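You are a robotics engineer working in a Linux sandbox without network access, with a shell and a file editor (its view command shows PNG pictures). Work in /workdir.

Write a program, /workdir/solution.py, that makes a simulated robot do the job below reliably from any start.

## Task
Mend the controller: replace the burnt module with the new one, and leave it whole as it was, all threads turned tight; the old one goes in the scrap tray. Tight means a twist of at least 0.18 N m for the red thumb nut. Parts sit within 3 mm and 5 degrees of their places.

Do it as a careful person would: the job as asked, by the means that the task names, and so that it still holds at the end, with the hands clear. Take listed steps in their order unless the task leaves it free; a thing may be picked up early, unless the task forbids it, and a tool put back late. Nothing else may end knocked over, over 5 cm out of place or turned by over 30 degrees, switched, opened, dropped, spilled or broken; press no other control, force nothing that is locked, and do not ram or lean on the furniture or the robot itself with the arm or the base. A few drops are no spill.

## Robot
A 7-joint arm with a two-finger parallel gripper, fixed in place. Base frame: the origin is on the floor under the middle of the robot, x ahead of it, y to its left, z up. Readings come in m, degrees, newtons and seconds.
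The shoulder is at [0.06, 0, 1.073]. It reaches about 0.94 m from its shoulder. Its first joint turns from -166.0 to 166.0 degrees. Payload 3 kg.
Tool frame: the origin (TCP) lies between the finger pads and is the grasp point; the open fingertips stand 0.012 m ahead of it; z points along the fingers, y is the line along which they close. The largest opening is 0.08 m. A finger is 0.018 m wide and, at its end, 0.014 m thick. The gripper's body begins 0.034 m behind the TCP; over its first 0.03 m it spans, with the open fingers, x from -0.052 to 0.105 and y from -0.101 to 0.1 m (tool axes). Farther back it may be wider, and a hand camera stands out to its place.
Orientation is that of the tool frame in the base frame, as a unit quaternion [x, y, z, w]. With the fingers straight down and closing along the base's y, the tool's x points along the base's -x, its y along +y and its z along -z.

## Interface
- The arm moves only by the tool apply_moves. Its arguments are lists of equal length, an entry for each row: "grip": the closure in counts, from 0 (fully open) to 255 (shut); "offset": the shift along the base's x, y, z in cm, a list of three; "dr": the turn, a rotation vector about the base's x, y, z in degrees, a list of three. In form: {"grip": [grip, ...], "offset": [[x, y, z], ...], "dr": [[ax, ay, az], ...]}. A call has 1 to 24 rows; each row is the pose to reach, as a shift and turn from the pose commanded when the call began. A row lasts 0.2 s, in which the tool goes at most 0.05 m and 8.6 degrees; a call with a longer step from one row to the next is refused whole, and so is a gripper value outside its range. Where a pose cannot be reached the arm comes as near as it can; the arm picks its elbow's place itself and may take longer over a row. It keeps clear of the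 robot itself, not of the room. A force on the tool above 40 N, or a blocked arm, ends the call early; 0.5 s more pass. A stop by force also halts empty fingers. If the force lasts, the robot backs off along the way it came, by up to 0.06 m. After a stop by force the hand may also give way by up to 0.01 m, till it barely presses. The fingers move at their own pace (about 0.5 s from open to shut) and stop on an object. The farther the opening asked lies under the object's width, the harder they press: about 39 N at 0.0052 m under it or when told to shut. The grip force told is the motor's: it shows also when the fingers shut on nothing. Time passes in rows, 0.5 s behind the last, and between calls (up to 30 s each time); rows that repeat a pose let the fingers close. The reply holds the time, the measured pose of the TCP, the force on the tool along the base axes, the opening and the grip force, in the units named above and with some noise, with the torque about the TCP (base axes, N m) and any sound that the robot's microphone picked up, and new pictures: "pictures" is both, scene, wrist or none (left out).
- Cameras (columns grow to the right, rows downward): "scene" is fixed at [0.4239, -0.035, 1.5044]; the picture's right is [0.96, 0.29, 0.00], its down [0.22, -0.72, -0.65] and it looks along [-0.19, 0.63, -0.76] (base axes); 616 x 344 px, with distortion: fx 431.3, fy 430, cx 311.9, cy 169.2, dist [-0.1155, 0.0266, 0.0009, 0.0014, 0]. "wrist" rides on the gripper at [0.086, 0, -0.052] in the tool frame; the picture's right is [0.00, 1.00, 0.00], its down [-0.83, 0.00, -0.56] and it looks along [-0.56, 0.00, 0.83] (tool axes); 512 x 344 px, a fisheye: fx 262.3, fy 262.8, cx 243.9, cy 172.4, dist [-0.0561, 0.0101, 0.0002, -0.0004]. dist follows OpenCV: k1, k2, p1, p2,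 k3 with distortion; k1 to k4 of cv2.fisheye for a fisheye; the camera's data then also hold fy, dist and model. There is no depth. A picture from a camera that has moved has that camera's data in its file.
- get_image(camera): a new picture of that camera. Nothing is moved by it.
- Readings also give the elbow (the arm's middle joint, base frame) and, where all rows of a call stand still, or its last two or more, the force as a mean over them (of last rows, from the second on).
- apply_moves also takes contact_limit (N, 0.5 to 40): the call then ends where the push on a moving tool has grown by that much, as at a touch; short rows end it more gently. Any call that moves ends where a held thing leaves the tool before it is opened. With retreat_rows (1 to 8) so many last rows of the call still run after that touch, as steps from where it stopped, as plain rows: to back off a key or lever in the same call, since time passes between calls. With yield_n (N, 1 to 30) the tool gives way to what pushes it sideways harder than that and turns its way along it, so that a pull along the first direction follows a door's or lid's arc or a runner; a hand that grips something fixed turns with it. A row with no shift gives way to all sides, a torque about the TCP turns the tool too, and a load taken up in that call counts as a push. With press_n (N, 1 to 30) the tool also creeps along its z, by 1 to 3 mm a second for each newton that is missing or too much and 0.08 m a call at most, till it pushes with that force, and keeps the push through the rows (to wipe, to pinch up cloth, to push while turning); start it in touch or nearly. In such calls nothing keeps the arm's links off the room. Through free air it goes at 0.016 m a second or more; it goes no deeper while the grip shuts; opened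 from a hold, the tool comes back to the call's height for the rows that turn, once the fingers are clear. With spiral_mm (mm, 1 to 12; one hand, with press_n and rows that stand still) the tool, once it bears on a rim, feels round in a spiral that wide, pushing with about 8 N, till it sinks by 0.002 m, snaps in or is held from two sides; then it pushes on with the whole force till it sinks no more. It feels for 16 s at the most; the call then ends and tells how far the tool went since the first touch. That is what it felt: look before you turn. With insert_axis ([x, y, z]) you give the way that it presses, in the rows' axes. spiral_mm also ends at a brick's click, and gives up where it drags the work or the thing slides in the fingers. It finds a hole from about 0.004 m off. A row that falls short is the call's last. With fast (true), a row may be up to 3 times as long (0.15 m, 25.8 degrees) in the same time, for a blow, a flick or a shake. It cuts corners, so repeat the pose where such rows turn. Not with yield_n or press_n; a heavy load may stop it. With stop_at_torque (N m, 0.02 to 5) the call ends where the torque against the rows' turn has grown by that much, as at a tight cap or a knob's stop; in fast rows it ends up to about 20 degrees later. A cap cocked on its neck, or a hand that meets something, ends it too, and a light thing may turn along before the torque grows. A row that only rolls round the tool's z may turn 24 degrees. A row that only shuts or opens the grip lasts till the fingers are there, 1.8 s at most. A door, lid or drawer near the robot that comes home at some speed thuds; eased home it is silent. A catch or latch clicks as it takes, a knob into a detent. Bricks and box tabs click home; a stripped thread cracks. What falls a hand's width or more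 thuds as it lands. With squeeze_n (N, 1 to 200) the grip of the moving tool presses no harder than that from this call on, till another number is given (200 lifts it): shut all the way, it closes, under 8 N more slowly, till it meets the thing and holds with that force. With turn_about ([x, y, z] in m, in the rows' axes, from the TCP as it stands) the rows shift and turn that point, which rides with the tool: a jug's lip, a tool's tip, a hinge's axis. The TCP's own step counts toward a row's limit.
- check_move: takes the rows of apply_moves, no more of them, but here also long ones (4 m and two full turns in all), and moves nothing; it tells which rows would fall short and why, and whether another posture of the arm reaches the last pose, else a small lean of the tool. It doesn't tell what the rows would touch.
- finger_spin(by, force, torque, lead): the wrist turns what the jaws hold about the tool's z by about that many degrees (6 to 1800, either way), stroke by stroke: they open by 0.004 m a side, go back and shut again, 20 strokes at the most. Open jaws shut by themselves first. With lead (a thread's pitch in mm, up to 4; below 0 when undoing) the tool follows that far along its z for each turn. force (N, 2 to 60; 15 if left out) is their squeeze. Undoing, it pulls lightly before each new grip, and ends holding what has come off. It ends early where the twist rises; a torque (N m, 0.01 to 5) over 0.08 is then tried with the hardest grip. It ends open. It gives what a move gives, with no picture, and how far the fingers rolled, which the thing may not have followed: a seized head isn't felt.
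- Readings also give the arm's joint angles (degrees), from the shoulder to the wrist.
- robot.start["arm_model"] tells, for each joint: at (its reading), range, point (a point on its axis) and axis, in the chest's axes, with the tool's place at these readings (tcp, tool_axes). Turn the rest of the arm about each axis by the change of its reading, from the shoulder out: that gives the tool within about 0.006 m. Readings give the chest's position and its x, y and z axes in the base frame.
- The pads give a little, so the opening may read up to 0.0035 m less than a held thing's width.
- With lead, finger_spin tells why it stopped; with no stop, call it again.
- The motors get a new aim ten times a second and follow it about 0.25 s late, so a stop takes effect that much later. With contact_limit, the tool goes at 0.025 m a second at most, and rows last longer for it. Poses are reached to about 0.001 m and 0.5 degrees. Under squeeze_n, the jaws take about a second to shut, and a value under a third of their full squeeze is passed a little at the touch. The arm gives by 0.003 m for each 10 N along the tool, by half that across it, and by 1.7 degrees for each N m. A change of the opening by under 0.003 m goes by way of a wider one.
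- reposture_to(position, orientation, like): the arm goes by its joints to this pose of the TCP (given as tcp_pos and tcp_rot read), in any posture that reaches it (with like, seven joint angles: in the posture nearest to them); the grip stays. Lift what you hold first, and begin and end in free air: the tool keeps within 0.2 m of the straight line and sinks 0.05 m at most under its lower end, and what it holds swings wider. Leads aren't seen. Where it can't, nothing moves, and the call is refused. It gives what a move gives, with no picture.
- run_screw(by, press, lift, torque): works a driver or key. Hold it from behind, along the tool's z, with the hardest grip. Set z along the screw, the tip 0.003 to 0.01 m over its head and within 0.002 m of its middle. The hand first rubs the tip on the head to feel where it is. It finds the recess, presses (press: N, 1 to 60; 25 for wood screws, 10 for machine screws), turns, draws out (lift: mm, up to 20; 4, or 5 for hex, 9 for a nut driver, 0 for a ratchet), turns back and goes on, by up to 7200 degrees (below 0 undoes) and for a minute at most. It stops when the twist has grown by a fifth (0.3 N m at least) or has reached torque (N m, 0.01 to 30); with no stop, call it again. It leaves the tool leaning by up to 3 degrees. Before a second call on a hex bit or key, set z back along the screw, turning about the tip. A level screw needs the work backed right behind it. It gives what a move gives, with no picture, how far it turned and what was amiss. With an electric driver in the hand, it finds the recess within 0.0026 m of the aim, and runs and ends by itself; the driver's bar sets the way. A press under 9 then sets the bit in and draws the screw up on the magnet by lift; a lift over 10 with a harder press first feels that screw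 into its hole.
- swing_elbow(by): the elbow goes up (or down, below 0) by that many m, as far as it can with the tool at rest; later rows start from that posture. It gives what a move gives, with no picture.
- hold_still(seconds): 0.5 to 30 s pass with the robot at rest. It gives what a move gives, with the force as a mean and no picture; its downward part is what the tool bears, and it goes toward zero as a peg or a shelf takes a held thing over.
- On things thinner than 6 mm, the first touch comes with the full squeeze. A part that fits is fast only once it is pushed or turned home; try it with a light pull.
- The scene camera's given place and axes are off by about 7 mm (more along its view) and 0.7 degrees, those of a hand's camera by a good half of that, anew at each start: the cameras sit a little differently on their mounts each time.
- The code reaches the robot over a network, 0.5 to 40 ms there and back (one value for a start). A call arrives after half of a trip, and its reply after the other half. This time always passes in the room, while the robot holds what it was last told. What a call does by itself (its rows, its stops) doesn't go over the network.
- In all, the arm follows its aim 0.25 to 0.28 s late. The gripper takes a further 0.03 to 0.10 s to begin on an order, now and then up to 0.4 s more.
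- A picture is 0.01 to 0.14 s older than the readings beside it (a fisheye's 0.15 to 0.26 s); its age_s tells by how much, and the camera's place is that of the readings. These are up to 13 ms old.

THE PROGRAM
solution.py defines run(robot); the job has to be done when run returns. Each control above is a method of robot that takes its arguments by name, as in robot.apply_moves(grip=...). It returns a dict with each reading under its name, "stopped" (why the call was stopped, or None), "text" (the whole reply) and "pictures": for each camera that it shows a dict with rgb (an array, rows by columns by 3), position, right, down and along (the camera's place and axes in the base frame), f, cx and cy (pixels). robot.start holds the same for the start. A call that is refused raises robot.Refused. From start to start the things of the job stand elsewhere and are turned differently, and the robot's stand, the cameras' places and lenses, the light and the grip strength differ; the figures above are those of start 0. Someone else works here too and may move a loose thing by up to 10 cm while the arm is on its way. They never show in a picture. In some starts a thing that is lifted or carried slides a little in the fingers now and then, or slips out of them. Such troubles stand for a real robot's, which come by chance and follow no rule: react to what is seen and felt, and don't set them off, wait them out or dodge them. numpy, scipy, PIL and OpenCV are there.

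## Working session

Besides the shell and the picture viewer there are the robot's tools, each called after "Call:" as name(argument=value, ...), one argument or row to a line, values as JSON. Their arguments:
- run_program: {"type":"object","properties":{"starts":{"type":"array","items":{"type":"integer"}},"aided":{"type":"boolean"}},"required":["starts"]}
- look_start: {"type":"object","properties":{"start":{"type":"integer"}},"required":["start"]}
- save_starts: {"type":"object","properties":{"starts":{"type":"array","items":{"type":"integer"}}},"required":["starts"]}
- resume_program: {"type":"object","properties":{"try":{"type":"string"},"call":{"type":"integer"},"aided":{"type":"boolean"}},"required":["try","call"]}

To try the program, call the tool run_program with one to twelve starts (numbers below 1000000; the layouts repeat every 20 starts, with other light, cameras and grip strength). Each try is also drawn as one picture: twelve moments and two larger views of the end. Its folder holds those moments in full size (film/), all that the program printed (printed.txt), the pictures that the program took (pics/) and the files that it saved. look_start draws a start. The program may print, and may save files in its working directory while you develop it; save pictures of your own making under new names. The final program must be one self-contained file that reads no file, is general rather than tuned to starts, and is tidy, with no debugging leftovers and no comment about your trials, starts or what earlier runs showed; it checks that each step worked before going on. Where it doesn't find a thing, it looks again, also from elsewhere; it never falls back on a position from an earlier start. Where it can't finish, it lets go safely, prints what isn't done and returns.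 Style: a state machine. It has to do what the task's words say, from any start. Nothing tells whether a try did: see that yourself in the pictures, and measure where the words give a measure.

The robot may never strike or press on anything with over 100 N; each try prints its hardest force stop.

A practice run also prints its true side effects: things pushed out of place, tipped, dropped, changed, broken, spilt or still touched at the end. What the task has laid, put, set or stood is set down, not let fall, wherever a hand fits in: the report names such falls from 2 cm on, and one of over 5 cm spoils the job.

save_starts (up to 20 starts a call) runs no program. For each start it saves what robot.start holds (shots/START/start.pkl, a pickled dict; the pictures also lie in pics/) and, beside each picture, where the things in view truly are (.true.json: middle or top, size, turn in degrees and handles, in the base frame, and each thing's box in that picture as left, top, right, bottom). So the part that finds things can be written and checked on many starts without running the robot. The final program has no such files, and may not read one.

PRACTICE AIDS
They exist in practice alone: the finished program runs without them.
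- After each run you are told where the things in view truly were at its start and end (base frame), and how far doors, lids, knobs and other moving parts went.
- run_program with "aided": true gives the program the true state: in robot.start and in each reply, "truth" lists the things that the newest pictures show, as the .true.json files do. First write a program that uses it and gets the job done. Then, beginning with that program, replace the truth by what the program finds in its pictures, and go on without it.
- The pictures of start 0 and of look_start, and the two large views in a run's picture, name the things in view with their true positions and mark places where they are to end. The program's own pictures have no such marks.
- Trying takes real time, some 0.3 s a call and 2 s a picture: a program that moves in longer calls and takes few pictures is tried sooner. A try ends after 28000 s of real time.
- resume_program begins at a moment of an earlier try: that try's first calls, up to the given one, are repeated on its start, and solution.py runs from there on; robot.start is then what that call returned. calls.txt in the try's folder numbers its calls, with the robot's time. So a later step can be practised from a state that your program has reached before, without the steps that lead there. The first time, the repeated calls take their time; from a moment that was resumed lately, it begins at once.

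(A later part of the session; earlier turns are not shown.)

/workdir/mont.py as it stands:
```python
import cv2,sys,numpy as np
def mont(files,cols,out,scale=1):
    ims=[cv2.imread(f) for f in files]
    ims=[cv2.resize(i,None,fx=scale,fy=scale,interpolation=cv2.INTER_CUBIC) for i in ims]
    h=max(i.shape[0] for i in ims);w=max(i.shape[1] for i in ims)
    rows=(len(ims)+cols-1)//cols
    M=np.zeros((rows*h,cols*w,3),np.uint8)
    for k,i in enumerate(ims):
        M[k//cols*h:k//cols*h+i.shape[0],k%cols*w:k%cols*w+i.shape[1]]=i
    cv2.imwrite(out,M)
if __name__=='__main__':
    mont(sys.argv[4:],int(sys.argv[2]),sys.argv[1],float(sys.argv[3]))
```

View /workdir/v/a.png

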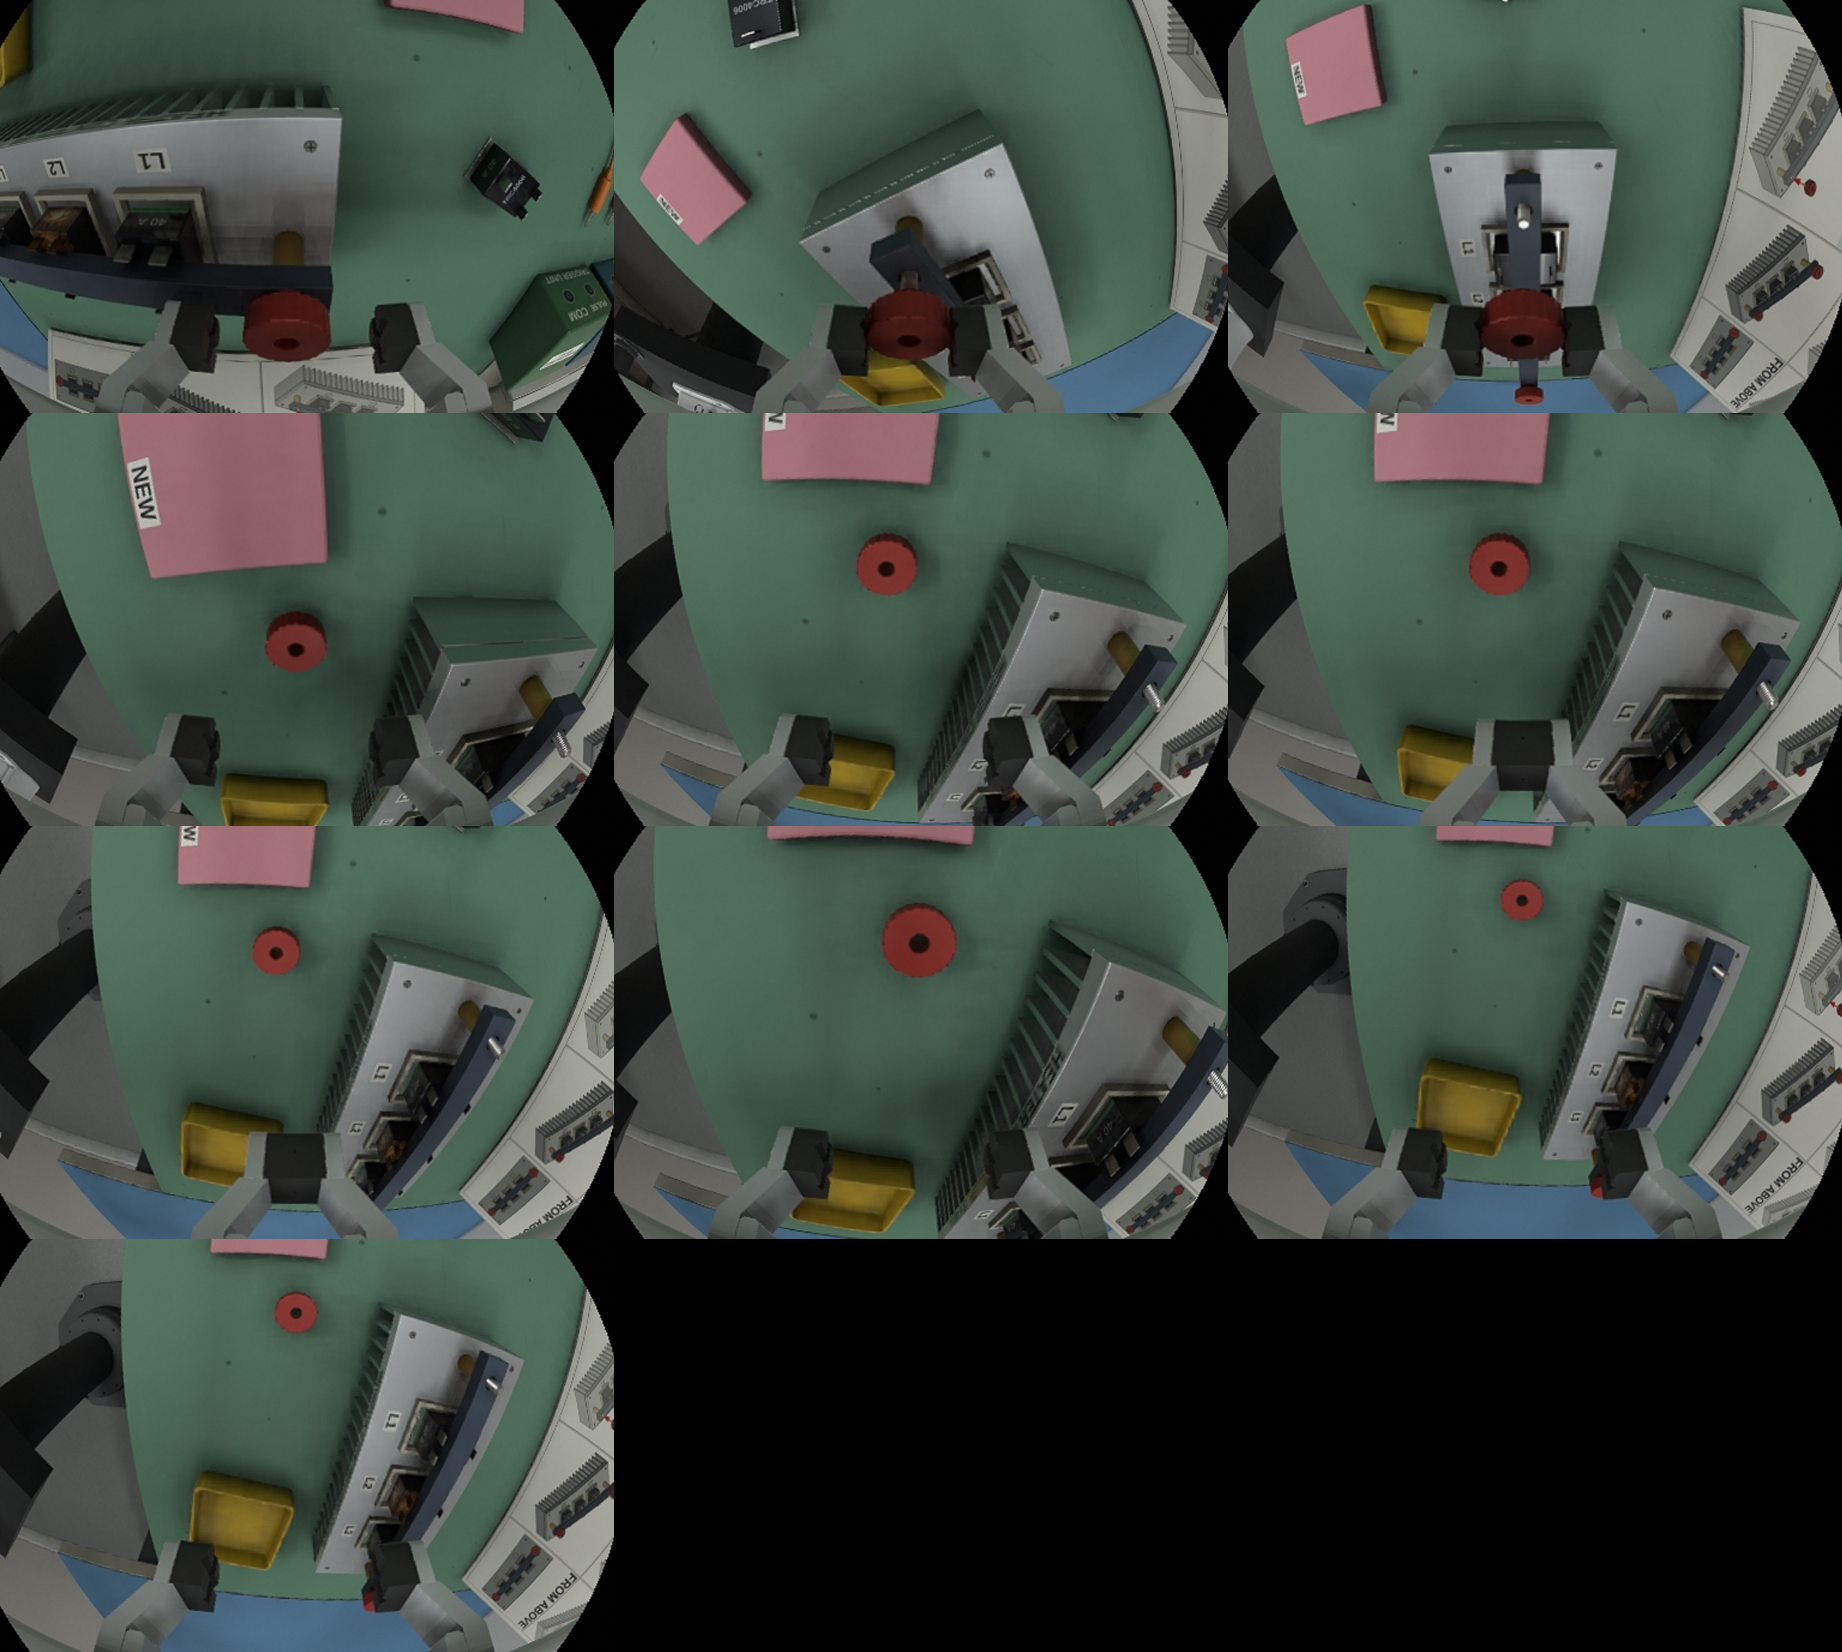

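```bash
cd /workdir; cat > geo.py <<'E'
import numpy as np, cv2, pickle, glob
from scipy.spatial.transform import Rotation as Rot
class View:
    def __init__(s,P,fix=np.zeros(6)):
        s.P=P; s.rgb=P['rgb']; s.f=np.array([P['f'],P['fy']]); s.c=np.array([P['cx'],P['cy']]); s.k=np.array(P['dist']); s.fish=P['model']=='fisheye'
        s.R0=Rot.from_matrix(np.array([P['right'],P['down'],P['along']]).T).as_matrix(); s.p0=np.array(P['position']); s.set(fix)
    def set(s,fix):
        s.R=s.R0@Rot.from_rotvec(fix[3:6]).as_matrix(); s.p=s.p0+s.R0@fix[:3]; return s
    def project(s,X):
        q=(np.asarray(X)-s.p)@s.R
        r=np.hypot(q[...,0],q[...,1])+1e-12; t=np.arctan2(r,q[...,2]); t2=t*t; k=s.k
        d=t*(1+t2*(k[0]+t2*(k[1]+t2*(k[2]+t2*k[3]))))
        return q[...,:2]*(d/r)[...,None]*s.f+s.c
    def ray(s,uv):
        m=(np.asarray(uv,float)-s.c)/s.f; d=np.linalg.norm(m,axis=-1)+1e-12; t=d.copy(); k=s.k
        for _ in range(8):
            t2=t*t; t=d/(1+t2*(k[0]+t2*(k[1]+t2*(k[2]+t2*k[3]))))
        return np.concatenate([m*(np.sin(t)/d)[...,None],np.cos(t)[...,None]],-1)@s.R.T
    def onz(s,uv,z):
        r=s.ray(uv); return s.p+r*((z-s.p[2])/r[...,2])[...,None]
    def ortho(s,c,ex,ey,w,h,res):
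        xs=np.arange(-w/2,w/2,res); ys=np.arange(h/2,-h/2,-res)
        X=np.asarray(c)+xs[None,:,None]*np.asarray(ex)+ys[:,None,None]*np.asarray(ey)
        uv=s.project(X).astype(np.float32)
        return cv2.remap(s.rgb,uv[...,0],uv[...,1],cv2.INTER_CUBIC)
def load(pat): return [pickle.load(open(f,'rb')) for f in sorted(glob.glob(pat))]
def save(n,im): cv2.imwrite(n,np.ascontiguousarray(im[...,::-1]))
E
python3 - <<'E'
from geo import *
from scipy.optimize import least_squares
Ps=load('runs/002_start5/x*.pkl'); Vs=[View(P) for P in Ps[:7]]
c=np.array([0.357,0.598,0.785]); u=np.array([1,-1,0])/2**.5; n=np.array([1,1,0])/2**.5
ims=[v.ortho(c,u,n,0.26,0.12,0.0003) for v in Vs[:6]]
save('v/a.png',np.vstack([np.hstack(ims[i:i+2]) for i in (0,2,4)]))
E
```

```text
(no output)
```

View /workdir/v/a.png

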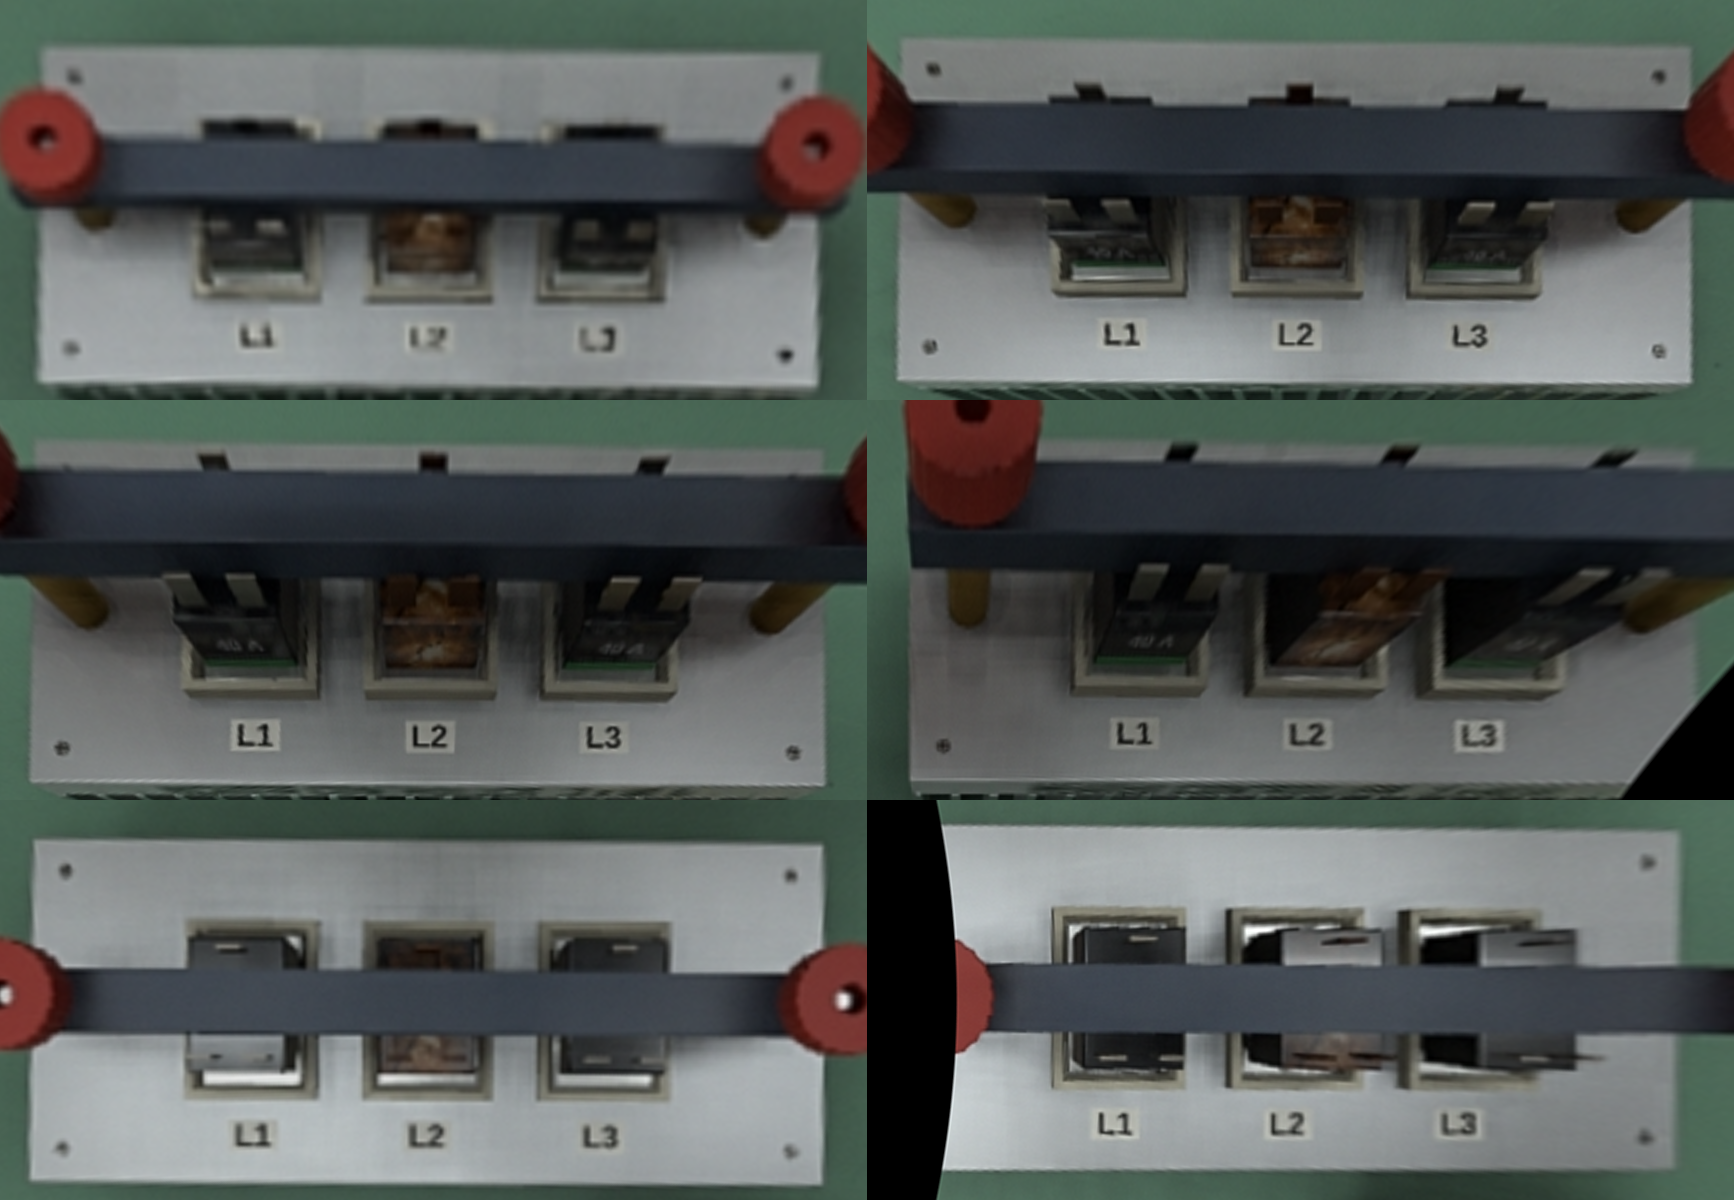

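```bash
cd /workdir; cat > explib.py <<'E'
import numpy as np, cv2, pickle, time
from scipy.spatial.transform import Rotation as Rot
np.set_printoptions(suppress=True,precision=4,linewidth=200)
DOWN=Rot.from_quat([0,1,0,0])
def Rdown(yaw):
    return Rot.from_euler('z',yaw,degrees=True)*DOWN
def wrap(a): return (a+180)%360-180
def counts(gap): return int(round(np.clip(255*(1-gap/0.08),0,255)))
def az(p): return np.degrees(np.arctan2(p[1],p[0]-0.06))
def split(R):
    M=R*DOWN.inv(); q=M.as_quat(); yaw=np.degrees(2*np.arctan2(q[2],q[3]))
    return wrap(yaw),(M*Rot.from_euler('z',-yaw,degrees=True)).as_rotvec(degrees=True)
def join(yaw,lean): return Rot.from_rotvec(lean,degrees=True)*Rdown(yaw)
SKIP=('chest','elbow','tcp_','time','ft_f','torque:','finger_gap','grasp','joint angles','stops so','joints allow')
class Arm:
    def __init__(s,robot):
        s.r=robot; s.last=robot.start; s.sync(); s.g=0 if s.last['finger_gap']>0.075 else (255 if s.last['grasp_force']>5 else counts(s.last['finger_gap'])); s.n=0; s.truth={}; s.see(robot.start)
    def see(s,rep):
        if rep.get('truth'): s.truth=rep['truth']
    def take(s,rep,tag=''):
        s.last=rep; s.see(rep)
        y,l=split(Rot.from_quat(rep['tcp_rot']))
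        extra=' | '.join(x for x in rep['text'].split('\n') if not x.startswith(SKIP))
        print(tag,'t=%.1f'%rep['time'],rep['tcp_pos'],'err',np.round(1000*(np.array(rep['tcp_pos'])-s.p),1),'yaw %.1f'%y,np.round(l[:2],1),'F',rep['ft_force'],'T',rep['torque'],'gap',rep['finger_gap'],rep['grasp_force'],'q3,7',rep['joint angles'][2],rep['joint angles'][6],extra[:260])
        return rep
    def sync(s):
        s.p=np.array(s.last['tcp_pos']); s.R=Rot.from_quat(s.last['tcp_rot'])
    def go(s,p=None,R=None,g=None,step=0.04,hold=0,tag='go',**kw):
        p=s.p if p is None else np.array(p,float); R=s.R if R is None else R
        if g is not None: s.g=g
        y0,l0=split(s.R); y1,l1=split(R)
        e=az(s.p)-s.last['joint angles'][6]; y0=e+wrap(y0-e)
        e=az(p)+45; y1=e+wrap(y1-e) if abs(wrap(y1-y0))>20 else y0+wrap(y1-y0)
        d=p-s.p
        n=max(1,int(np.ceil(max(np.linalg.norm(d)/step,np.hypot(y1-y0,np.linalg.norm(l1-l0))/8.0))))
        fr=[(i+1)/n for i in range(n)]+[1.0]*hold
        p0=s.p.copy()
        while fr:
            ch,fr=fr[:20],fr[20:]
            P=[p0+d*f for f in ch]; RR=[join(y0+(y1-y0)*f,l0+(l1-l0)*f) for f in ch]
            rep=s.r.apply_moves(grip=[s.g]*len(ch),offset=[((q-s.p)*100).tolist() for q in P],dr=[(r*s.R.inv()).as_rotvec(degrees=True).tolist() for r in RR],**kw)
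            s.p=P[-1]; s.R=RR[-1]
            s.take(rep,tag)
            if rep['stopped'] or 'press_n' in kw or 'yield_n' in kw: s.sync(); return rep
        return rep
    def settle(s,p,R,tol=0.0003,n=4):
        for i in range(n):
            e=np.array(p)-s.last['tcp_pos']; r=R*Rot.from_quat(s.last['tcp_rot']).inv()
            if np.linalg.norm(e)<tol and r.magnitude()<np.radians(0.25): break
            s.go(s.p+e,r*s.R,hold=1,tag=' settle')
    def pic(s,name,cam='wrist'):
        rep=s.r.get_image(camera=cam); s.see(rep)
        P=dict(rep['pictures'][cam]); P['tcp_pos']=s.last['tcp_pos']; P['tcp_rot']=s.last['tcp_rot']; P['truth']=rep.get('truth'); P['gap']=s.last['finger_gap']
        pickle.dump(P,open('x%02d_%s.pkl'%(s.n,name),'wb')); cv2.imwrite('x%02d_%s.png'%(s.n,name),P['rgb'][...,::-1]); s.n+=1
        return P
    def look(s,target,yaw,dist,tilt=34.0,name='v'):
        R=Rdown(yaw)*Rot.from_euler('y',34.0-tilt,degrees=True)
        cam=np.array(target)-dist*R.apply([-0.56,0,0.83])
        s.go(cam-R.apply([0.086,0,-0.052]),R,hold=2)
        return s.pic(name)
    def show(s,*names):
        for t in s.truth:
            if any(k in t['name'] for k in names): print('   TRUE',t['name'],t.get('centre'),t.get('yaw'),t.get('tilt'))
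def thing(T,name): return [t for t in T if t['name']==name]
E
cat explib.py > solution.py; cat >> solution.py <<'E'
def run(robot):
    a=Arm(robot); T=a.truth
    b=thing(T,'clamp bar')[0]; yaw=b['yaw']; c=np.array([0.3571,0.5975,0])
    u=np.array([np.cos(np.radians(yaw)),np.sin(np.radians(yaw)),0]); n=np.array([-u[1],u[0],0])
    B=lambda x,y,z: c+x*u+y*n+[0,0,z]
    R=Rdown(yaw+90)
    a.look(B(0,0,0.8),yaw+90,0.24,15,'cal')
    for i in range(3): a.take(robot.hold_still(seconds=0.5),'hold')
    a.look(B(0,0,0.8),yaw+10,0.24,30,'cal')
    a.look(B(0,0,0.8),yaw+170,0.24,30,'cal')
    a.look(B(0,0,0.8),yaw+90,0.17,30,'cal')
    for k,sg in enumerate((-1,1)):
        a.go(B(sg*0.098,0,0.88),R,g=counts(0.045),hold=1)
        a.go(B(sg*0.098,0,0.830),R,hold=1,step=0.02)
        for i in range(2): a.take(robot.hold_still(seconds=0.5),'hold')
        a.settle(B(sg*0.098,0,0.830),R)
        a.pic('atnut')
        for i in range(5):
            rep=robot.finger_spin(by=-1800,lead=-1.5,force=20) if k else robot.finger_spin(by=-720,lead=-1.5,force=20,torque=1.0)
            a.take(rep,'spin'); a.sync()
            if rep['finger_gap']<0.028: break
        a.g=255
        a.pic('spun'); a.show('nut')
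        a.go(a.p+[0,0,0.02],step=0.01)
        a.go(None,R)
        a.go(B(sg*0.098,-0.035,a.p[2]),hold=1)
        a.pic('lift'); a.show('nut')
        a.go(B(sg*0.098,-0.035,0.812),step=0.02)
        a.settle(B(sg*0.098,-0.035,0.812),R)
        a.go(a.p-[0,0,0.02],contact_limit=3,step=0.002)
        a.go(g=counts(0.036),hold=2)
        a.go(a.p+[0,0,0.07],hold=1)
        a.pic('parked'); a.show('nut')
    a.look(B(-0.098,0,0.81),yaw+90,0.15,45,'studL')
    a.look(B(0,0,0.8),yaw+90,0.2,5,'top')
E
```

```text
(no output)
```

Call:
run_program(
  starts=[5],
  aided=true,
)

```text
start 5: the program ran to its end; ended at 441 s after 71 calls; force stops 0; side effects: none; picture: runs/004_start5/film.png
truly, at the start (base frame, m): power module middle [0.322, 0.633, 0.799], turned -45.0 degrees; new module middle [0.195, 0.744, 0.754], turned -159.0 degrees; power module middle [0.392, 0.562, 0.799], turned -45.0 degrees; clamp bar middle [0.357, 0.598, 0.81], turned -45.0 degrees; red thumb nut middle [0.288, 0.667, 0.822], turned -45.0 degrees; red thumb nut middle [0.426, 0.528, 0.822], turned -45.0 degrees; burnt module middle [0.357, 0.598, 0.799], turned -45.0 degrees; scrap tray top [0.334, 0.444, 0.744], turned -53.0 degrees; scrap tray middle [0.334, 0.444, 0.752], turned -53.0 degrees; pink foam pad middle [0.148, 0.629, 0.746], turned -42.0 degrees; heater controller block middle [0.357, 0.598, 0.782], turned -45.0 degrees
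truly, at the end (base frame, m): power module middle [0.321, 0.633, 0.799], turned -45.0 degrees; new module middle [0.195, 0.744, 0.754], turned -159.0 degrees; power module middle [0.392, 0.562, 0.799], turned -45.0 degrees; clamp bar middle [0.357, 0.597, 0.81], turned -45.0 degrees; red thumb nut middle [0.264, 0.642, 0.792], turned -48.0 degrees; red thumb nut middle [0.401, 0.504, 0.792], turned 133.0 degrees; burnt module middle [0.357, 0.597, 0.799], turned -45.0 degrees; scrap tray top [0.334, 0.444, 0.744], turned -53.0 degrees; heater controller block middle [0.357, 0.597, 0.782], turned -45.0 degrees; scrap tray middle [0.334, 0.444, 0.752], turned -53.0 degrees; leaflet middle [0.538, 0.8, 0.873], turned -39.0 degrees; pink foam pad middle [0.148, 0.629, 0.746], turned -42.0 degrees; orange plug middle [0.113, 0.843, 0.746], turned -45.0 degrees; orange plug middle [0.079, 0.877, 0.746], turned -45.0 degrees; orange lead middle [0.022, 0.785, 0.743]
-0.6] F [0.3, -0.7, 0.3] T [0.03, -0.01, -0.02] gap 0.0249 41.2 q3,7 53.0 -192.5 
go t=424.2 [0.4255, 0.5275, 0.8647] err [-0.4  0.4  0.3] yaw 116.8 [ 0.2 -0.1] F [0.2, -0.3, -0.1] T [-0.03, 0.0, 0.04] gap 0.0249 41.3 q3,7 27.1 -47.9 
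go t=426.6 [0.425, 0.5274, 0.8646] err [-0.9  0.3  0.2] yaw 45.3 [0.1 0.1] F [-0.2, 0.3, -0.4] T [-0.02, -0.01, 0.02] gap 0.0249 40.3 q3,7 14.4 16.9 
go t=427.5 [0.4023, 0.5045, 0.8648] err [0.7 1.  0.4] yaw 45.4 [0.  0.3] F [-1.5, -0.3, -0.6] T [0.0, -0.04, 0.02] gap 0.0249 40.5 q3,7 15.1 17.4 
   TRUE red thumb nut [0.264, 0.642, 0.792] -48.0 0
   TRUE red thumb nut [0.402, 0.505, 0.854] 134.0 1
go t=428.7 [0.4022, 0.5045, 0.8122] err [0.6 1.  0.2] yaw 45.4 [0.2 0.2] F [-0.6, 0.6, -0.2] T [-0.03, 0.03, -0.02] gap 0.0249 41.0 q3,7 13.3 18.8 
 settle t=429.6 [0.4018, 0.5029, 0.8123] err [0.7 0.5 0.5] yaw 44.8 [-0.2 -0.2] F [-0.2, 0.5, -0.7] T [0.02, 0.04, -0.01] gap 0.0249 40.7 q3,7 13.0 19.7 
 settle t=430.5 [0.4005, 0.5039, 0.8123] err [-0.4  0.9  0.8] yaw 44.8 [-0.2 -0.2] F [-0.2, 0.3, -0.8] T [0.01, -0.02, 0.02] gap 0.0249 40.6 q3,7 13.0 19.9 
 settle t=431.4 [0.4019, 0.5028, 0.812] err [-0.2  0.3  0.8] yaw 45.3 [-0.2  0.3] F [-1.1, 0.0, 0.0] T [0.01, -0.01, 0.0] gap 0.0249 40.8 q3,7 13.4 18.8 
 settle t=432.4 [0.4008, 0.5037, 0.8122] err [-1.   0.5  1. ] yaw 44.8 [ 0.3 -0.1] F [-0.1, 0.0, 0.3] T [0.0, 0.01, -0.01] gap 0.0249 40.8 q3,7 13.1 19.6 
go t=434.1 [0.4016, 0.5038, 0.8037] err [-0.2  0.6 12.5] yaw 44.8 [ 0.4 -0.1] F [-0.8, 1.2, 0.0] T [-0.01, -0.01, -0.01] gap 0.0249 40.2 q3,7 12.8 19.8 stopped in row 6: the force on the tool changed by as much as was asked; the commanded pose now lies on the row's line, as far along as the tool got
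go t=435.4 [0.4016, 0.5038, 0.8037] err [0. 0. 0.] yaw 44.8 [ 0.4 -0.1] F [-0.3, -0.7, 0.5] T [0.01, -0.01, 0.02] gap 0.0366 0.1 q3,7 12.8 19.8 mean force: [-0.01, -0.11, 0.08]
go t=436.5 [0.4003, 0.5014, 0.8734] err [-1.3 -2.4 -0.3] yaw 44.8 [ 0.4 -0.1] F [0.1, 0.0, 0.1] T [-0.02, 0.01, -0.01] gap 0.0366 0.1 q3,7 15.3 17.8 
   TRUE red thumb nut [0.264, 0.642, 0.792] -48.0 0
   TRUE red thumb nut [0.401, 0.504, 0.792] 133.0 0
go t=438.5 [0.2785, 0.6586, 0.8812] err [-0.9  0.2 -0.3] yaw 45.0 [ 7.7 -7.7] F [0.9, -0.2, 0.2] T [0.02, -0.02, 0.0] gap 0.0366 0.1 q3,7 12.6 41.2 mean force: [-0.15, 0.65, 0.27]
go t=440.8 [0.3787, 0.6194, 0.9141] err [-1.4 -1.1  1.8] yaw 45.1 [-20.4  20.5] F [-0.2, 0.1, -0.6] T [0.02, 0.01, 0.01] gap 0.0366 0.0 q3,7 16.4 19.4 mean force: [-0.32, -0.71, 0.55]
```

```bash
cd /workdir; cat runs/004_start5/printed.txt | cut -c1-330;  python3 mont.py v/a.png 4 0.9 runs/004_start5/x*.png
```

```text
go t=2.7 [0.3582, 0.5993, 0.9552] err [-0.4  0.3  0.3] yaw 45.0 [-13.4  13.4] F [0.5, 0.5, 0.1] T [-0.01, -0.02, 0.02] gap 0.0799 0.1 q3,7 2.1 16.2 mean force: [0.43, 0.47, 0.23]
hold t=3.8 [0.3582, 0.5992, 0.9553] err [-0.4  0.2  0.4] yaw 45.1 [-13.3  13.3] F [0.6, -1.0, 0.2] T [-0.04, 0.04, -0.03] gap 0.0799 0.0 q3,7 2.1 16.2 mean force: [0.21, 0.04, 0.04]
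hold t=4.8 [0.3582, 0.5992, 0.9552] err [-0.4  0.2  0.3] yaw 45.1 [-13.3  13.3] F [0.6, 0.4, -0.9] T [0.02, -0.02, 0.01] gap 0.0799 0.1 q3,7 2.1 16.2 mean force: [0.18, -0.08, 0.09]
hold t=5.8 [0.3582, 0.5992, 0.9552] err [-0.4  0.2  0.3] yaw 45.1 [-13.3  13.3] F [0.0, 0.0, 0.2] T [0.0, 0.04, 0.0] gap 0.0799 0.0 q3,7 2.1 16.2 mean force: [0.0, -0.25, 0.06]
go t=8.9 [0.3261, 0.6185, 0.9488] err [ 0.1 -0.8 -1.4] yaw -35.2 [2.2 3.3] F [0.3, -0.7, 1.5] T [0.03, -0.01, 0.0] gap 0.0799 0.1 q3,7 -11.7 94.0 mean force: [0.04, -0.1, -0.29]
go t=13.5 [0.3752, 0.5689, 0.9504] err [-1.2  0.   0.2] yaw 117.8 [-3.2 -2.1] F [-0.9, 0.4, 0.3] T [-0.02, 0.02, -0.03] gap 0.0799 0.0 q3,7 8.8 -50.8 
go t=14.6 [0.3775, 0.5663, 0.95] err [-1.4 -0.1 -0.2] yaw 125.1 [-3.3 -2.6] F [0.8, 0.2, -0.4] T [-0.01, -0.02, 0.0] gap 0.0799 0.1 q3,7 9.9 -57.6 mean force: [0.08, -0.32, -0.38]
go t=17.8 [0.3558, 0.5953, 0.8886] err [ 0.8 -0.1 -0.9] yaw 44.9 [-2.7  2.7] F [-0.7, -0.6, -0.4] T [-0.03, 0.01, 0.01] gap 0.0799 0.1 q3,7 -1.6 16.8 mean force: [-0.02, 0.1, -0.01]
go t=19.1 [0.2882, 0.6667, 0.8801] err [ 0.4 -0.1  0.1] yaw 44.8 [-0.3  0.1] F [0.0, 0.2, -0.1] T [-0.02, 0.03, 0.01] gap 0.0451 0.0 q3,7 -0.4 26.0 
go t=20.5 [0.2869, 0.6668, 0.8299] err [-0.9  0.  -0.1] yaw 44.8 [-0.2  0.2] F [0.2, -0.2, 0.2] T [-0.02, 0.0, -0.01] gap 0.0451 0.0 q3,7 -1.6 25.4 
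hold t=21.5 [0.2869, 0.6668, 0.8301] err [-0.9  0.   0.1] yaw 44.8 [-0.2  0.2] F [0.5, 0.5, 0.0] T [0.05, -0.02, -0.01] gap 0.0451 0.1 q3,7 -1.6 25.4 mean force: [0.14, -0.16, -0.07]
hold t=22.5 [0.2869, 0.6668, 0.83] err [-0.9  0.   0. ] yaw 44.8 [-0.2  0.2] F [0.4, -0.3, -0.3] T [0.01, 0.02, 0.03] gap 0.0451 0.0 q3,7 -1.6 25.4 mean force: [0.0, -0.1, 0.0]
 settle t=23.4 [0.2888, 0.6667, 0.8303] err [ 0.1 -0.1  0.3] yaw 45.3 [ 0.2 -0.3] F [0.3, 0.0, 0.5] T [0.04, 0.0, -0.05] gap 0.0451 0.0 q3,7 -1.7 25.0 
 settle t=24.4 [0.2876, 0.6667, 0.8303] err [-0.1 -0.2  0.6] yaw 45.0 [0. 0.] F [-0.9, 0.0, -0.4] T [-0.01, -0.03, 0.01] gap 0.0451 0.1 q3,7 -1.7 25.3 
 settle t=25.3 [0.2874, 0.6667, 0.8292] err [-0.5 -0.3 -0.2] yaw 45.0 [0. 0.] F [-0.1, -0.3, -1.1] T [0.0, 0.01, 0.01] gap 0.0451 0.1 q3,7 -1.7 25.3 
 settle t=26.2 [0.2876, 0.6666, 0.8304] err [-0.7 -0.5  0.2] yaw 45.0 [0. 0.] F [0.0, -0.7, 0.8] T [0.01, -0.01, -0.02] gap 0.0451 0.1 q3,7 -1.7 25.3 
spin t=77.8 [0.2877, 0.6668, 0.8334] err [-0.6 -0.3  3.2] yaw -135.0 [-0.7  0.1] F [0.1, 0.5, 0.2] T [-0.01, 0.04, -0.03] gap 0.0388 0.1 q3,7 37.4 -134.7 mean force: [0.07, 0.2, 0.11] | fingers rolled: -720.0 | strokes: 5
spin t=138.3 [0.2881, 0.6676, 0.8361] err [0.4 0.8 2.7] yaw -134.3 [-1.1 -0.6] F [0.2, -0.3, -0.7] T [-0.01, -0.05, -0.01] gap 0.0389 0.1 q3,7 38.7 -134.3 mean force: [0.14, -0.11, 0.01] | fingers rolled: -720.0 | strokes: 5
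spin t=199.6 [0.2871, 0.6669, 0.8391] err [-1.  -0.7  3. ] yaw -133.6 [-1.2 -1.2] F [0.0, -0.2, -0.1] T [-0.01, 0.04, -0.02] gap 0.0385 0.0 q3,7 38.9 -134.4 mean force: [0.04, 0.27, -0.12] | fingers rolled: -720.0 | strokes: 5
spin t=218.0 [0.2874, 0.6688, 0.8447] err [0.3 1.9 5.6] yaw -73.6 [-0.8 -1.5] F [-0.4, -0.5, 0.9] T [-0.03, -0.02, 0.03] gap 0.025 20.1 q3,7 47.2 -190.8 fingers rolled: -240.0 | strokes: 2 | stopped: it has come off its thread and is still held
   TRUE red thumb nut [0.288, 0.668, 0.834] -166.0 3
   TRUE red thumb nut [0.426, 0.529, 0.822] -45.0 0
go t=219.2 [0.2858, 0.6661, 0.8651] err [-1.6 -2.7  0.4] yaw -73.6 [-0.9 -1.4] F [0.6, 0.1, -0.4] T [0.02, 0.0, 0.03] gap 0.0244 40.9 q3,7 48.4 -191.1 
go t=223.7 [0.2868, 0.6676, 0.8655] err [-0.6 -1.2  0.8] yaw 131.2 [-0.3 -0.5] F [-0.3, 0.3, 0.3] T [-0.01, -0.01, 0.03] gap 0.0244 40.6 q3,7 24.7 -47.5 
go t=226.5 [0.2863, 0.668, 0.865] err [-1.1 -0.8  0.3] yaw 45.4 [-0.2 -0.1] F [0.3, 0.3, 0.4] T [0.0, 0.04, -0.01] gap 0.0244 40.7 q3,7 10.0 30.8 
go t=227.5 [0.2615, 0.6428, 0.8668] err [-1.6  0.8  2.1] yaw 45.5 [-0.2 -0.1] F [-1.3, 0.3, 0.0] T [0.0, 0.02, -0.01] gap 0.0244 41.1 q3,7 10.6 32.5 
   TRUE red thumb nut [0.262, 0.643, 0.856] -47.0 2
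   TRUE red thumb nut [0.426, 0.529, 0.822] -45.0 0
go t=228.6 [0.262, 0.6427, 0.8112] err [-1.1  0.7 -0.8] yaw 45.4 [-0.1 -0.1] F [0.0, 0.3, 0.7] T [-0.02, 0.02, 0.01] gap 0.0244 40.8 q3,7 9.7 33.1 
 settle t=229.5 [0.2629, 0.6415, 0.8127] err [-1.2  0.1 -0.1] yaw 44.9 [-0.2 -0.1] F [-0.9, -0.1, 0.3] T [0.01, -0.01, -0.03] gap 0.0244 40.5 q3,7 9.6 33.5 
 settle t=230.5 [0.2629, 0.6414, 0.8127] err [-1.4 -0.5  0.6] yaw 44.9 [ 0.4 -0.1] F [0.4, 0.0, 0.0] T [0.02, -0.02, 0.01] gap 0.0244 40.6 q3,7 9.7 33.4 
 settle t=231.4 [0.2638, 0.6426, 0.8117] err [-0.6  0.   0.3] yaw 44.9 [-0.2  0.5] F [-0.5, 0.7, 0.5] T [-0.01, 0.0, -0.01] gap 0.0244 41.0 q3,7 9.9 33.0 
 settle t=232.3 [0.2628, 0.6422, 0.8116] err [-0.9  0.2 -0.1] yaw 44.9 [-0.2 -0.1] F [-0.6, -0.2, -0.5] T [-0.05, 0.0, 0.01] gap 0.0244 40.4 q3,7 9.6 33.5 
go t=234.1 [0.2632, 0.641, 0.8033] err [-0.5 -1.  11.6] yaw 44.9 [-0.2 -0.1] F [0.3, -0.5, 0.0] T [0.0, 0.03, -0.01] gap 0.0244 41.2 q3,7 9.5 33.6 stopped in row 6: the force on the tool changed by as much as was asked; the commanded pose now lies on the row's line, as far along as the tool got
go t=235.5 [0.263, 0.6416, 0.8033] err [-0.2  0.6  0. ] yaw 45.0 [ 0.3 -0. ] F [0.4, 0.0, -0.7] T [-0.03, -0.02, 0.01] gap 0.0367 0.1 q3,7 9.5 33.5 mean force: [0.03, -0.23, 0.44]
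go t=236.6 [0.2624, 0.644, 0.8727] err [-0.8  3.  -0.6] yaw 45.0 [-0.1 -0.1] F [0.0, 0.2, 1.1] T [-0.01, 0.01, -0.03] gap 0.0367 0.0 q3,7 10.8 32.9 
   TRUE red thumb nut [0.264, 0.642, 0.792] -47.0 0
   TRUE red thumb nut [0.426, 0.529, 0.822] -45.0 0
go t=238.3 [0.4255, 0.5291, 0.879] err [-0.9  0.9 -1. ] yaw 45.2 [ 0.2 -0.2] F [0.1, 0.9, -0.8] T [0.0, 0.0, -0.01] gap 0.0444 0.2 q3,7 8.9 14.4 
go t=239.7 [0.4267, 0.5292, 0.8293] err [ 0.3  1.  -0.7] yaw 45.2 [ 0.2 -0.2] F [-0.7, -0.2, -0.7] T [0.01, -0.01, -0.01] gap 0.0444 0.1 q3,7 8.2 15.0 
hold t=240.7 [0.4267, 0.5293, 0.8295] err [ 0.3  1.1 -0.5] yaw 45.2 [ 0.2 -0.2] F [0.7, 0.7, 0.6] T [-0.03, -0.03, -0.01] gap 0.0444 0.0 q3,7 8.2 15.0 mean force: [0.1, -0.18, -0.06]
hold t=241.7 [0.4267, 0.5293, 0.8294] err [ 0.3  1.1 -0.6] yaw 45.2 [ 0.2 -0.2] F [0.1, 0.6, -0.3] T [0.0, 0.04, 0.01] gap 0.0444 0.0 q3,7 8.2 15.0 mean force: [-0.28, 0.03, -0.02]
 settle t=242.7 [0.4269, 0.5271, 0.8308] err [ 0.8 -0.   0.2] yaw 45.2 [ 0.2 -0.2] F [0.7, 0.1, -0.5] T [0.04, -0.03, 0.01] gap 0.0444 0.0 q3,7 8.2 14.9 
 settle t=243.6 [0.4255, 0.5279, 0.829] err [-0.1 -0.3 -0.8] yaw 44.7 [0.1 0.3] F [-0.3, 0.3, -0.6] T [0.0, 0.0, -0.01] gap 0.0444 0.1 q3,7 8.4 15.1 
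 settle t=244.5 [0.4266, 0.5281, 0.8303] err [ 0.1 -0.4 -0.5] yaw 45.1 [-0.3 -0.2] F [0.3, -0.2, -0.5] T [-0.03, 0.01, 0.0] gap 0.0444 0.1 q3,7 8.1 15.2 
 settle t=245.4 [0.4265, 0.5289, 0.8302] err [ 0.2  0.3 -0.3] yaw 45.0 [ 0.1 -0.1] F [0.4, -0.1, 0.2] T [-0.01, -0.01, -0.01] gap 0.0444 0.1 q3,7 8.2 15.1 
spin t=312.7 [0.4257, 0.5282, 0.8347] err [-0.6 -0.4  4.2] yaw -84.8 [-0.3 -0.3] F [0.7, 0.0, 0.2] T [-0.01, -0.02, -0.01] gap 0.039 0.1 q3,7 50.0 -191.2 mean force: [-0.11, -0.07, -0.03] | fingers rolled: -950.0 | strokes: 6
spin t=387.2 [0.4256, 0.5279, 0.8379] err [-0.1 -0.3  3.2] yaw -84.3 [ 0.5 -1. ] F [-0.7, 0.2, -0.1] T [-0.03, -0.02, -0.01] gap 0.039 0.0 q3,7 50.3 -191.1 mean force: [0.04, -0.24, -0.01] | fingers rolled: -900.0 | strokes: 6
spin t=418.6 [0.4259, 0.5271, 0.8444] err [ 0.3 -0.8  6.5] yaw -84.3 [ 0.1 -0.6] F [0.7, -0.4, 0.7] T [0.02, 0.03, 0.01] gap 0.0247 20.1 q3,7 51.2 -191.7 fingers rolled: -360.0 | strokes: 3 | stopped: it has come off its thread and is still held
   TRUE red thumb nut [0.264, 0.642, 0.792] -48.0 0
   TRUE red thumb nut [0.426, 0.528, 0.833] 4.0 1
go t=419.7 [0.4251, 0.5271, 0.8653] err [-0.8  0.   0.9] yaw -84.3 [ 0.1 -0.6] F [0.3, -0.7, 0.3] T [0.03, -0.01, -0.02] gap 0.0249 41.2 q3,7 53.0 -192.5 
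go t=424.2 [0.4255, 0.5275, 0.8647] err [-0.4  0.4  0.3] yaw 116.8 [ 0.2 -0.1] F [0.2, -0.3, -0.1] T [-0.03, 0.0, 0.04] gap 0.0249 41.3 q3,7 27.1 -47.9 
go t=426.6 [0.425, 0.5274, 0.8646] err [-0.9  0.3  0.2] yaw 45.3 [0.1 0.1] F [-0.2, 0.3, -0.4] T [-0.02, -0.01, 0.02] gap 0.0249 40.3 q3,7 14.4 16.9 
go t=427.5 [0.4023, 0.5045, 0.8648] err [0.7 1.  0.4] yaw 45.4 [0.  0.3] F [-1.5, -0.3, -0.6] T [0.0, -0.04, 0.02] gap 0.0249 40.5 q3,7 15.1 17.4 
   TRUE red thumb nut [0.264, 0.642, 0.792] -48.0 0
   TRUE red thumb nut [0.402, 0.505, 0.854] 134.0 1
go t=428.7 [0.4022, 0.5045, 0.8122] err [0.6 1.  0.2] yaw 45.4 [0.2 0.2] F [-0.6, 0.6, -0.2] T [-0.03, 0.03, -0.02] gap 0.0249 41.0 q3,7 13.3 18.8 
 settle t=429.6 [0.4018, 0.5029, 0.8123] err [0.7 0.5 0.5] yaw 44.8 [-0.2 -0.2] F [-0.2, 0.5, -0.7] T [0.02, 0.04, -0.01] gap 0.0249 40.7 q3,7 13.0 19.7 
 settle t=430.5 [0.4005, 0.5039, 0.8123] err [-0.4  0.9  0.8] yaw 44.8 [-0.2 -0.2] F [-0.2, 0.3, -0.8] T [0.01, -0.02, 0.02] gap 0.0249 40.6 q3,7 13.0 19.9 
 settle t=431.4 [0.4019, 0.5028, 0.812] err [-0.2  0.3  0.8] yaw 45.3 [-0.2  0.3] F [-1.1, 0.0, 0.0] T [0.01, -0.01, 0.0] gap 0.0249 40.8 q3,7 13.4 18.8 
 settle t=432.4 [0.4008, 0.5037, 0.8122] err [-1.   0.5  1. ] yaw 44.8 [ 0.3 -0.1] F [-0.1, 0.0, 0.3] T [0.0, 0.01, -0.01] gap 0.0249 40.8 q3,7 13.1 19.6 
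go t=434.1 [0.4016, 0.5038, 0.8037] err [-0.2  0.6 12.5] yaw 44.8 [ 0.4 -0.1] F [-0.8, 1.2, 0.0] T [-0.01, -0.01, -0.01] gap 0.0249 40.2 q3,7 12.8 19.8 stopped in row 6: the force on the tool changed by as much as was asked; the commanded pose now lies on the row's line, as far along as the tool got
go t=435.4 [0.4016, 0.5038, 0.8037] err [0. 0. 0.] yaw 44.8 [ 0.4 -0.1] F [-0.3, -0.7, 0.5] T [0.01, -0.01, 0.02] gap 0.0366 0.1 q3,7 12.8 19.8 mean force: [-0.01, -0.11, 0.08]
go t=436.5 [0.4003, 0.5014, 0.8734] err [-1.3 -2.4 -0.3] yaw 44.8 [ 0.4 -0.1] F [0.1, 0.0, 0.1] T [-0.02, 0.01, -0.01] gap 0.0366 0.1 q3,7 15.3 17.8 
   TRUE red thumb nut [0.264, 0.642, 0.792] -48.0 0
   TRUE red thumb nut [0.401, 0.504, 0.792] 133.0 0
go t=438.5 [0.2785, 0.6586, 0.8812] err [-0.9  0.2 -0.3] yaw 45.0 [ 7.7 -7.7] F [0.9, -0.2, 0.2] T [0.02, -0.02, 0.0] gap 0.0366 0.1 q3,7 12.6 41.2 mean force: [-0.15, 0.65, 0.27]
go t=440.8 [0.3787, 0.6194, 0.9141] err [-1.4 -1.1  1.8] yaw 45.1 [-20.4  20.5] F [-0.2, 0.1, -0.6] T [0.02, 0.01, 0.01] gap 0.0366 0.0 q3,7 16.4 19.4 mean force: [-0.32, -0.71, 0.55]
```

```bash
cd /workdir; cat explib.py > solution.py; cat >> solution.py <<'E'
def run(robot):
    a=Arm(robot); T=a.truth
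    b=thing(T,'clamp bar')[0]; yaw=b['yaw']; c=np.array(b['centre'])*[1,1,0]
    m=np.array(thing(T,'new module')[0]['centre'])
    u=np.array([np.cos(np.radians(yaw)),np.sin(np.radians(yaw)),0]); n=np.array([-u[1],u[0],0])
    B=lambda x,y,z: c+x*u+y*n+[0,0,z]
    y0=yaw+90
    a.look(B(0,0,0.8),y0,0.32,28,'survey')
    a.look(B(0,0,0.8),y0-65,0.23,34,'cal')
    a.look(B(0,0,0.8),y0,0.21,15,'cal')
    a.look(B(0,0,0.8),y0+85,0.23,34,'cal')
    a.look(B(0,0,0.8),y0,0.18,48,'cal')
    a.go(a.p+[0,0,0.04])
    a.look(m,y0,0.21,28,'mod')
    a.look(m,y0+70,0.23,42,'mod')
    a.look(m,y0-60,0.23,42,'mod')
    a.show('new','tray','pad')
E
```

```text
(no output)
```

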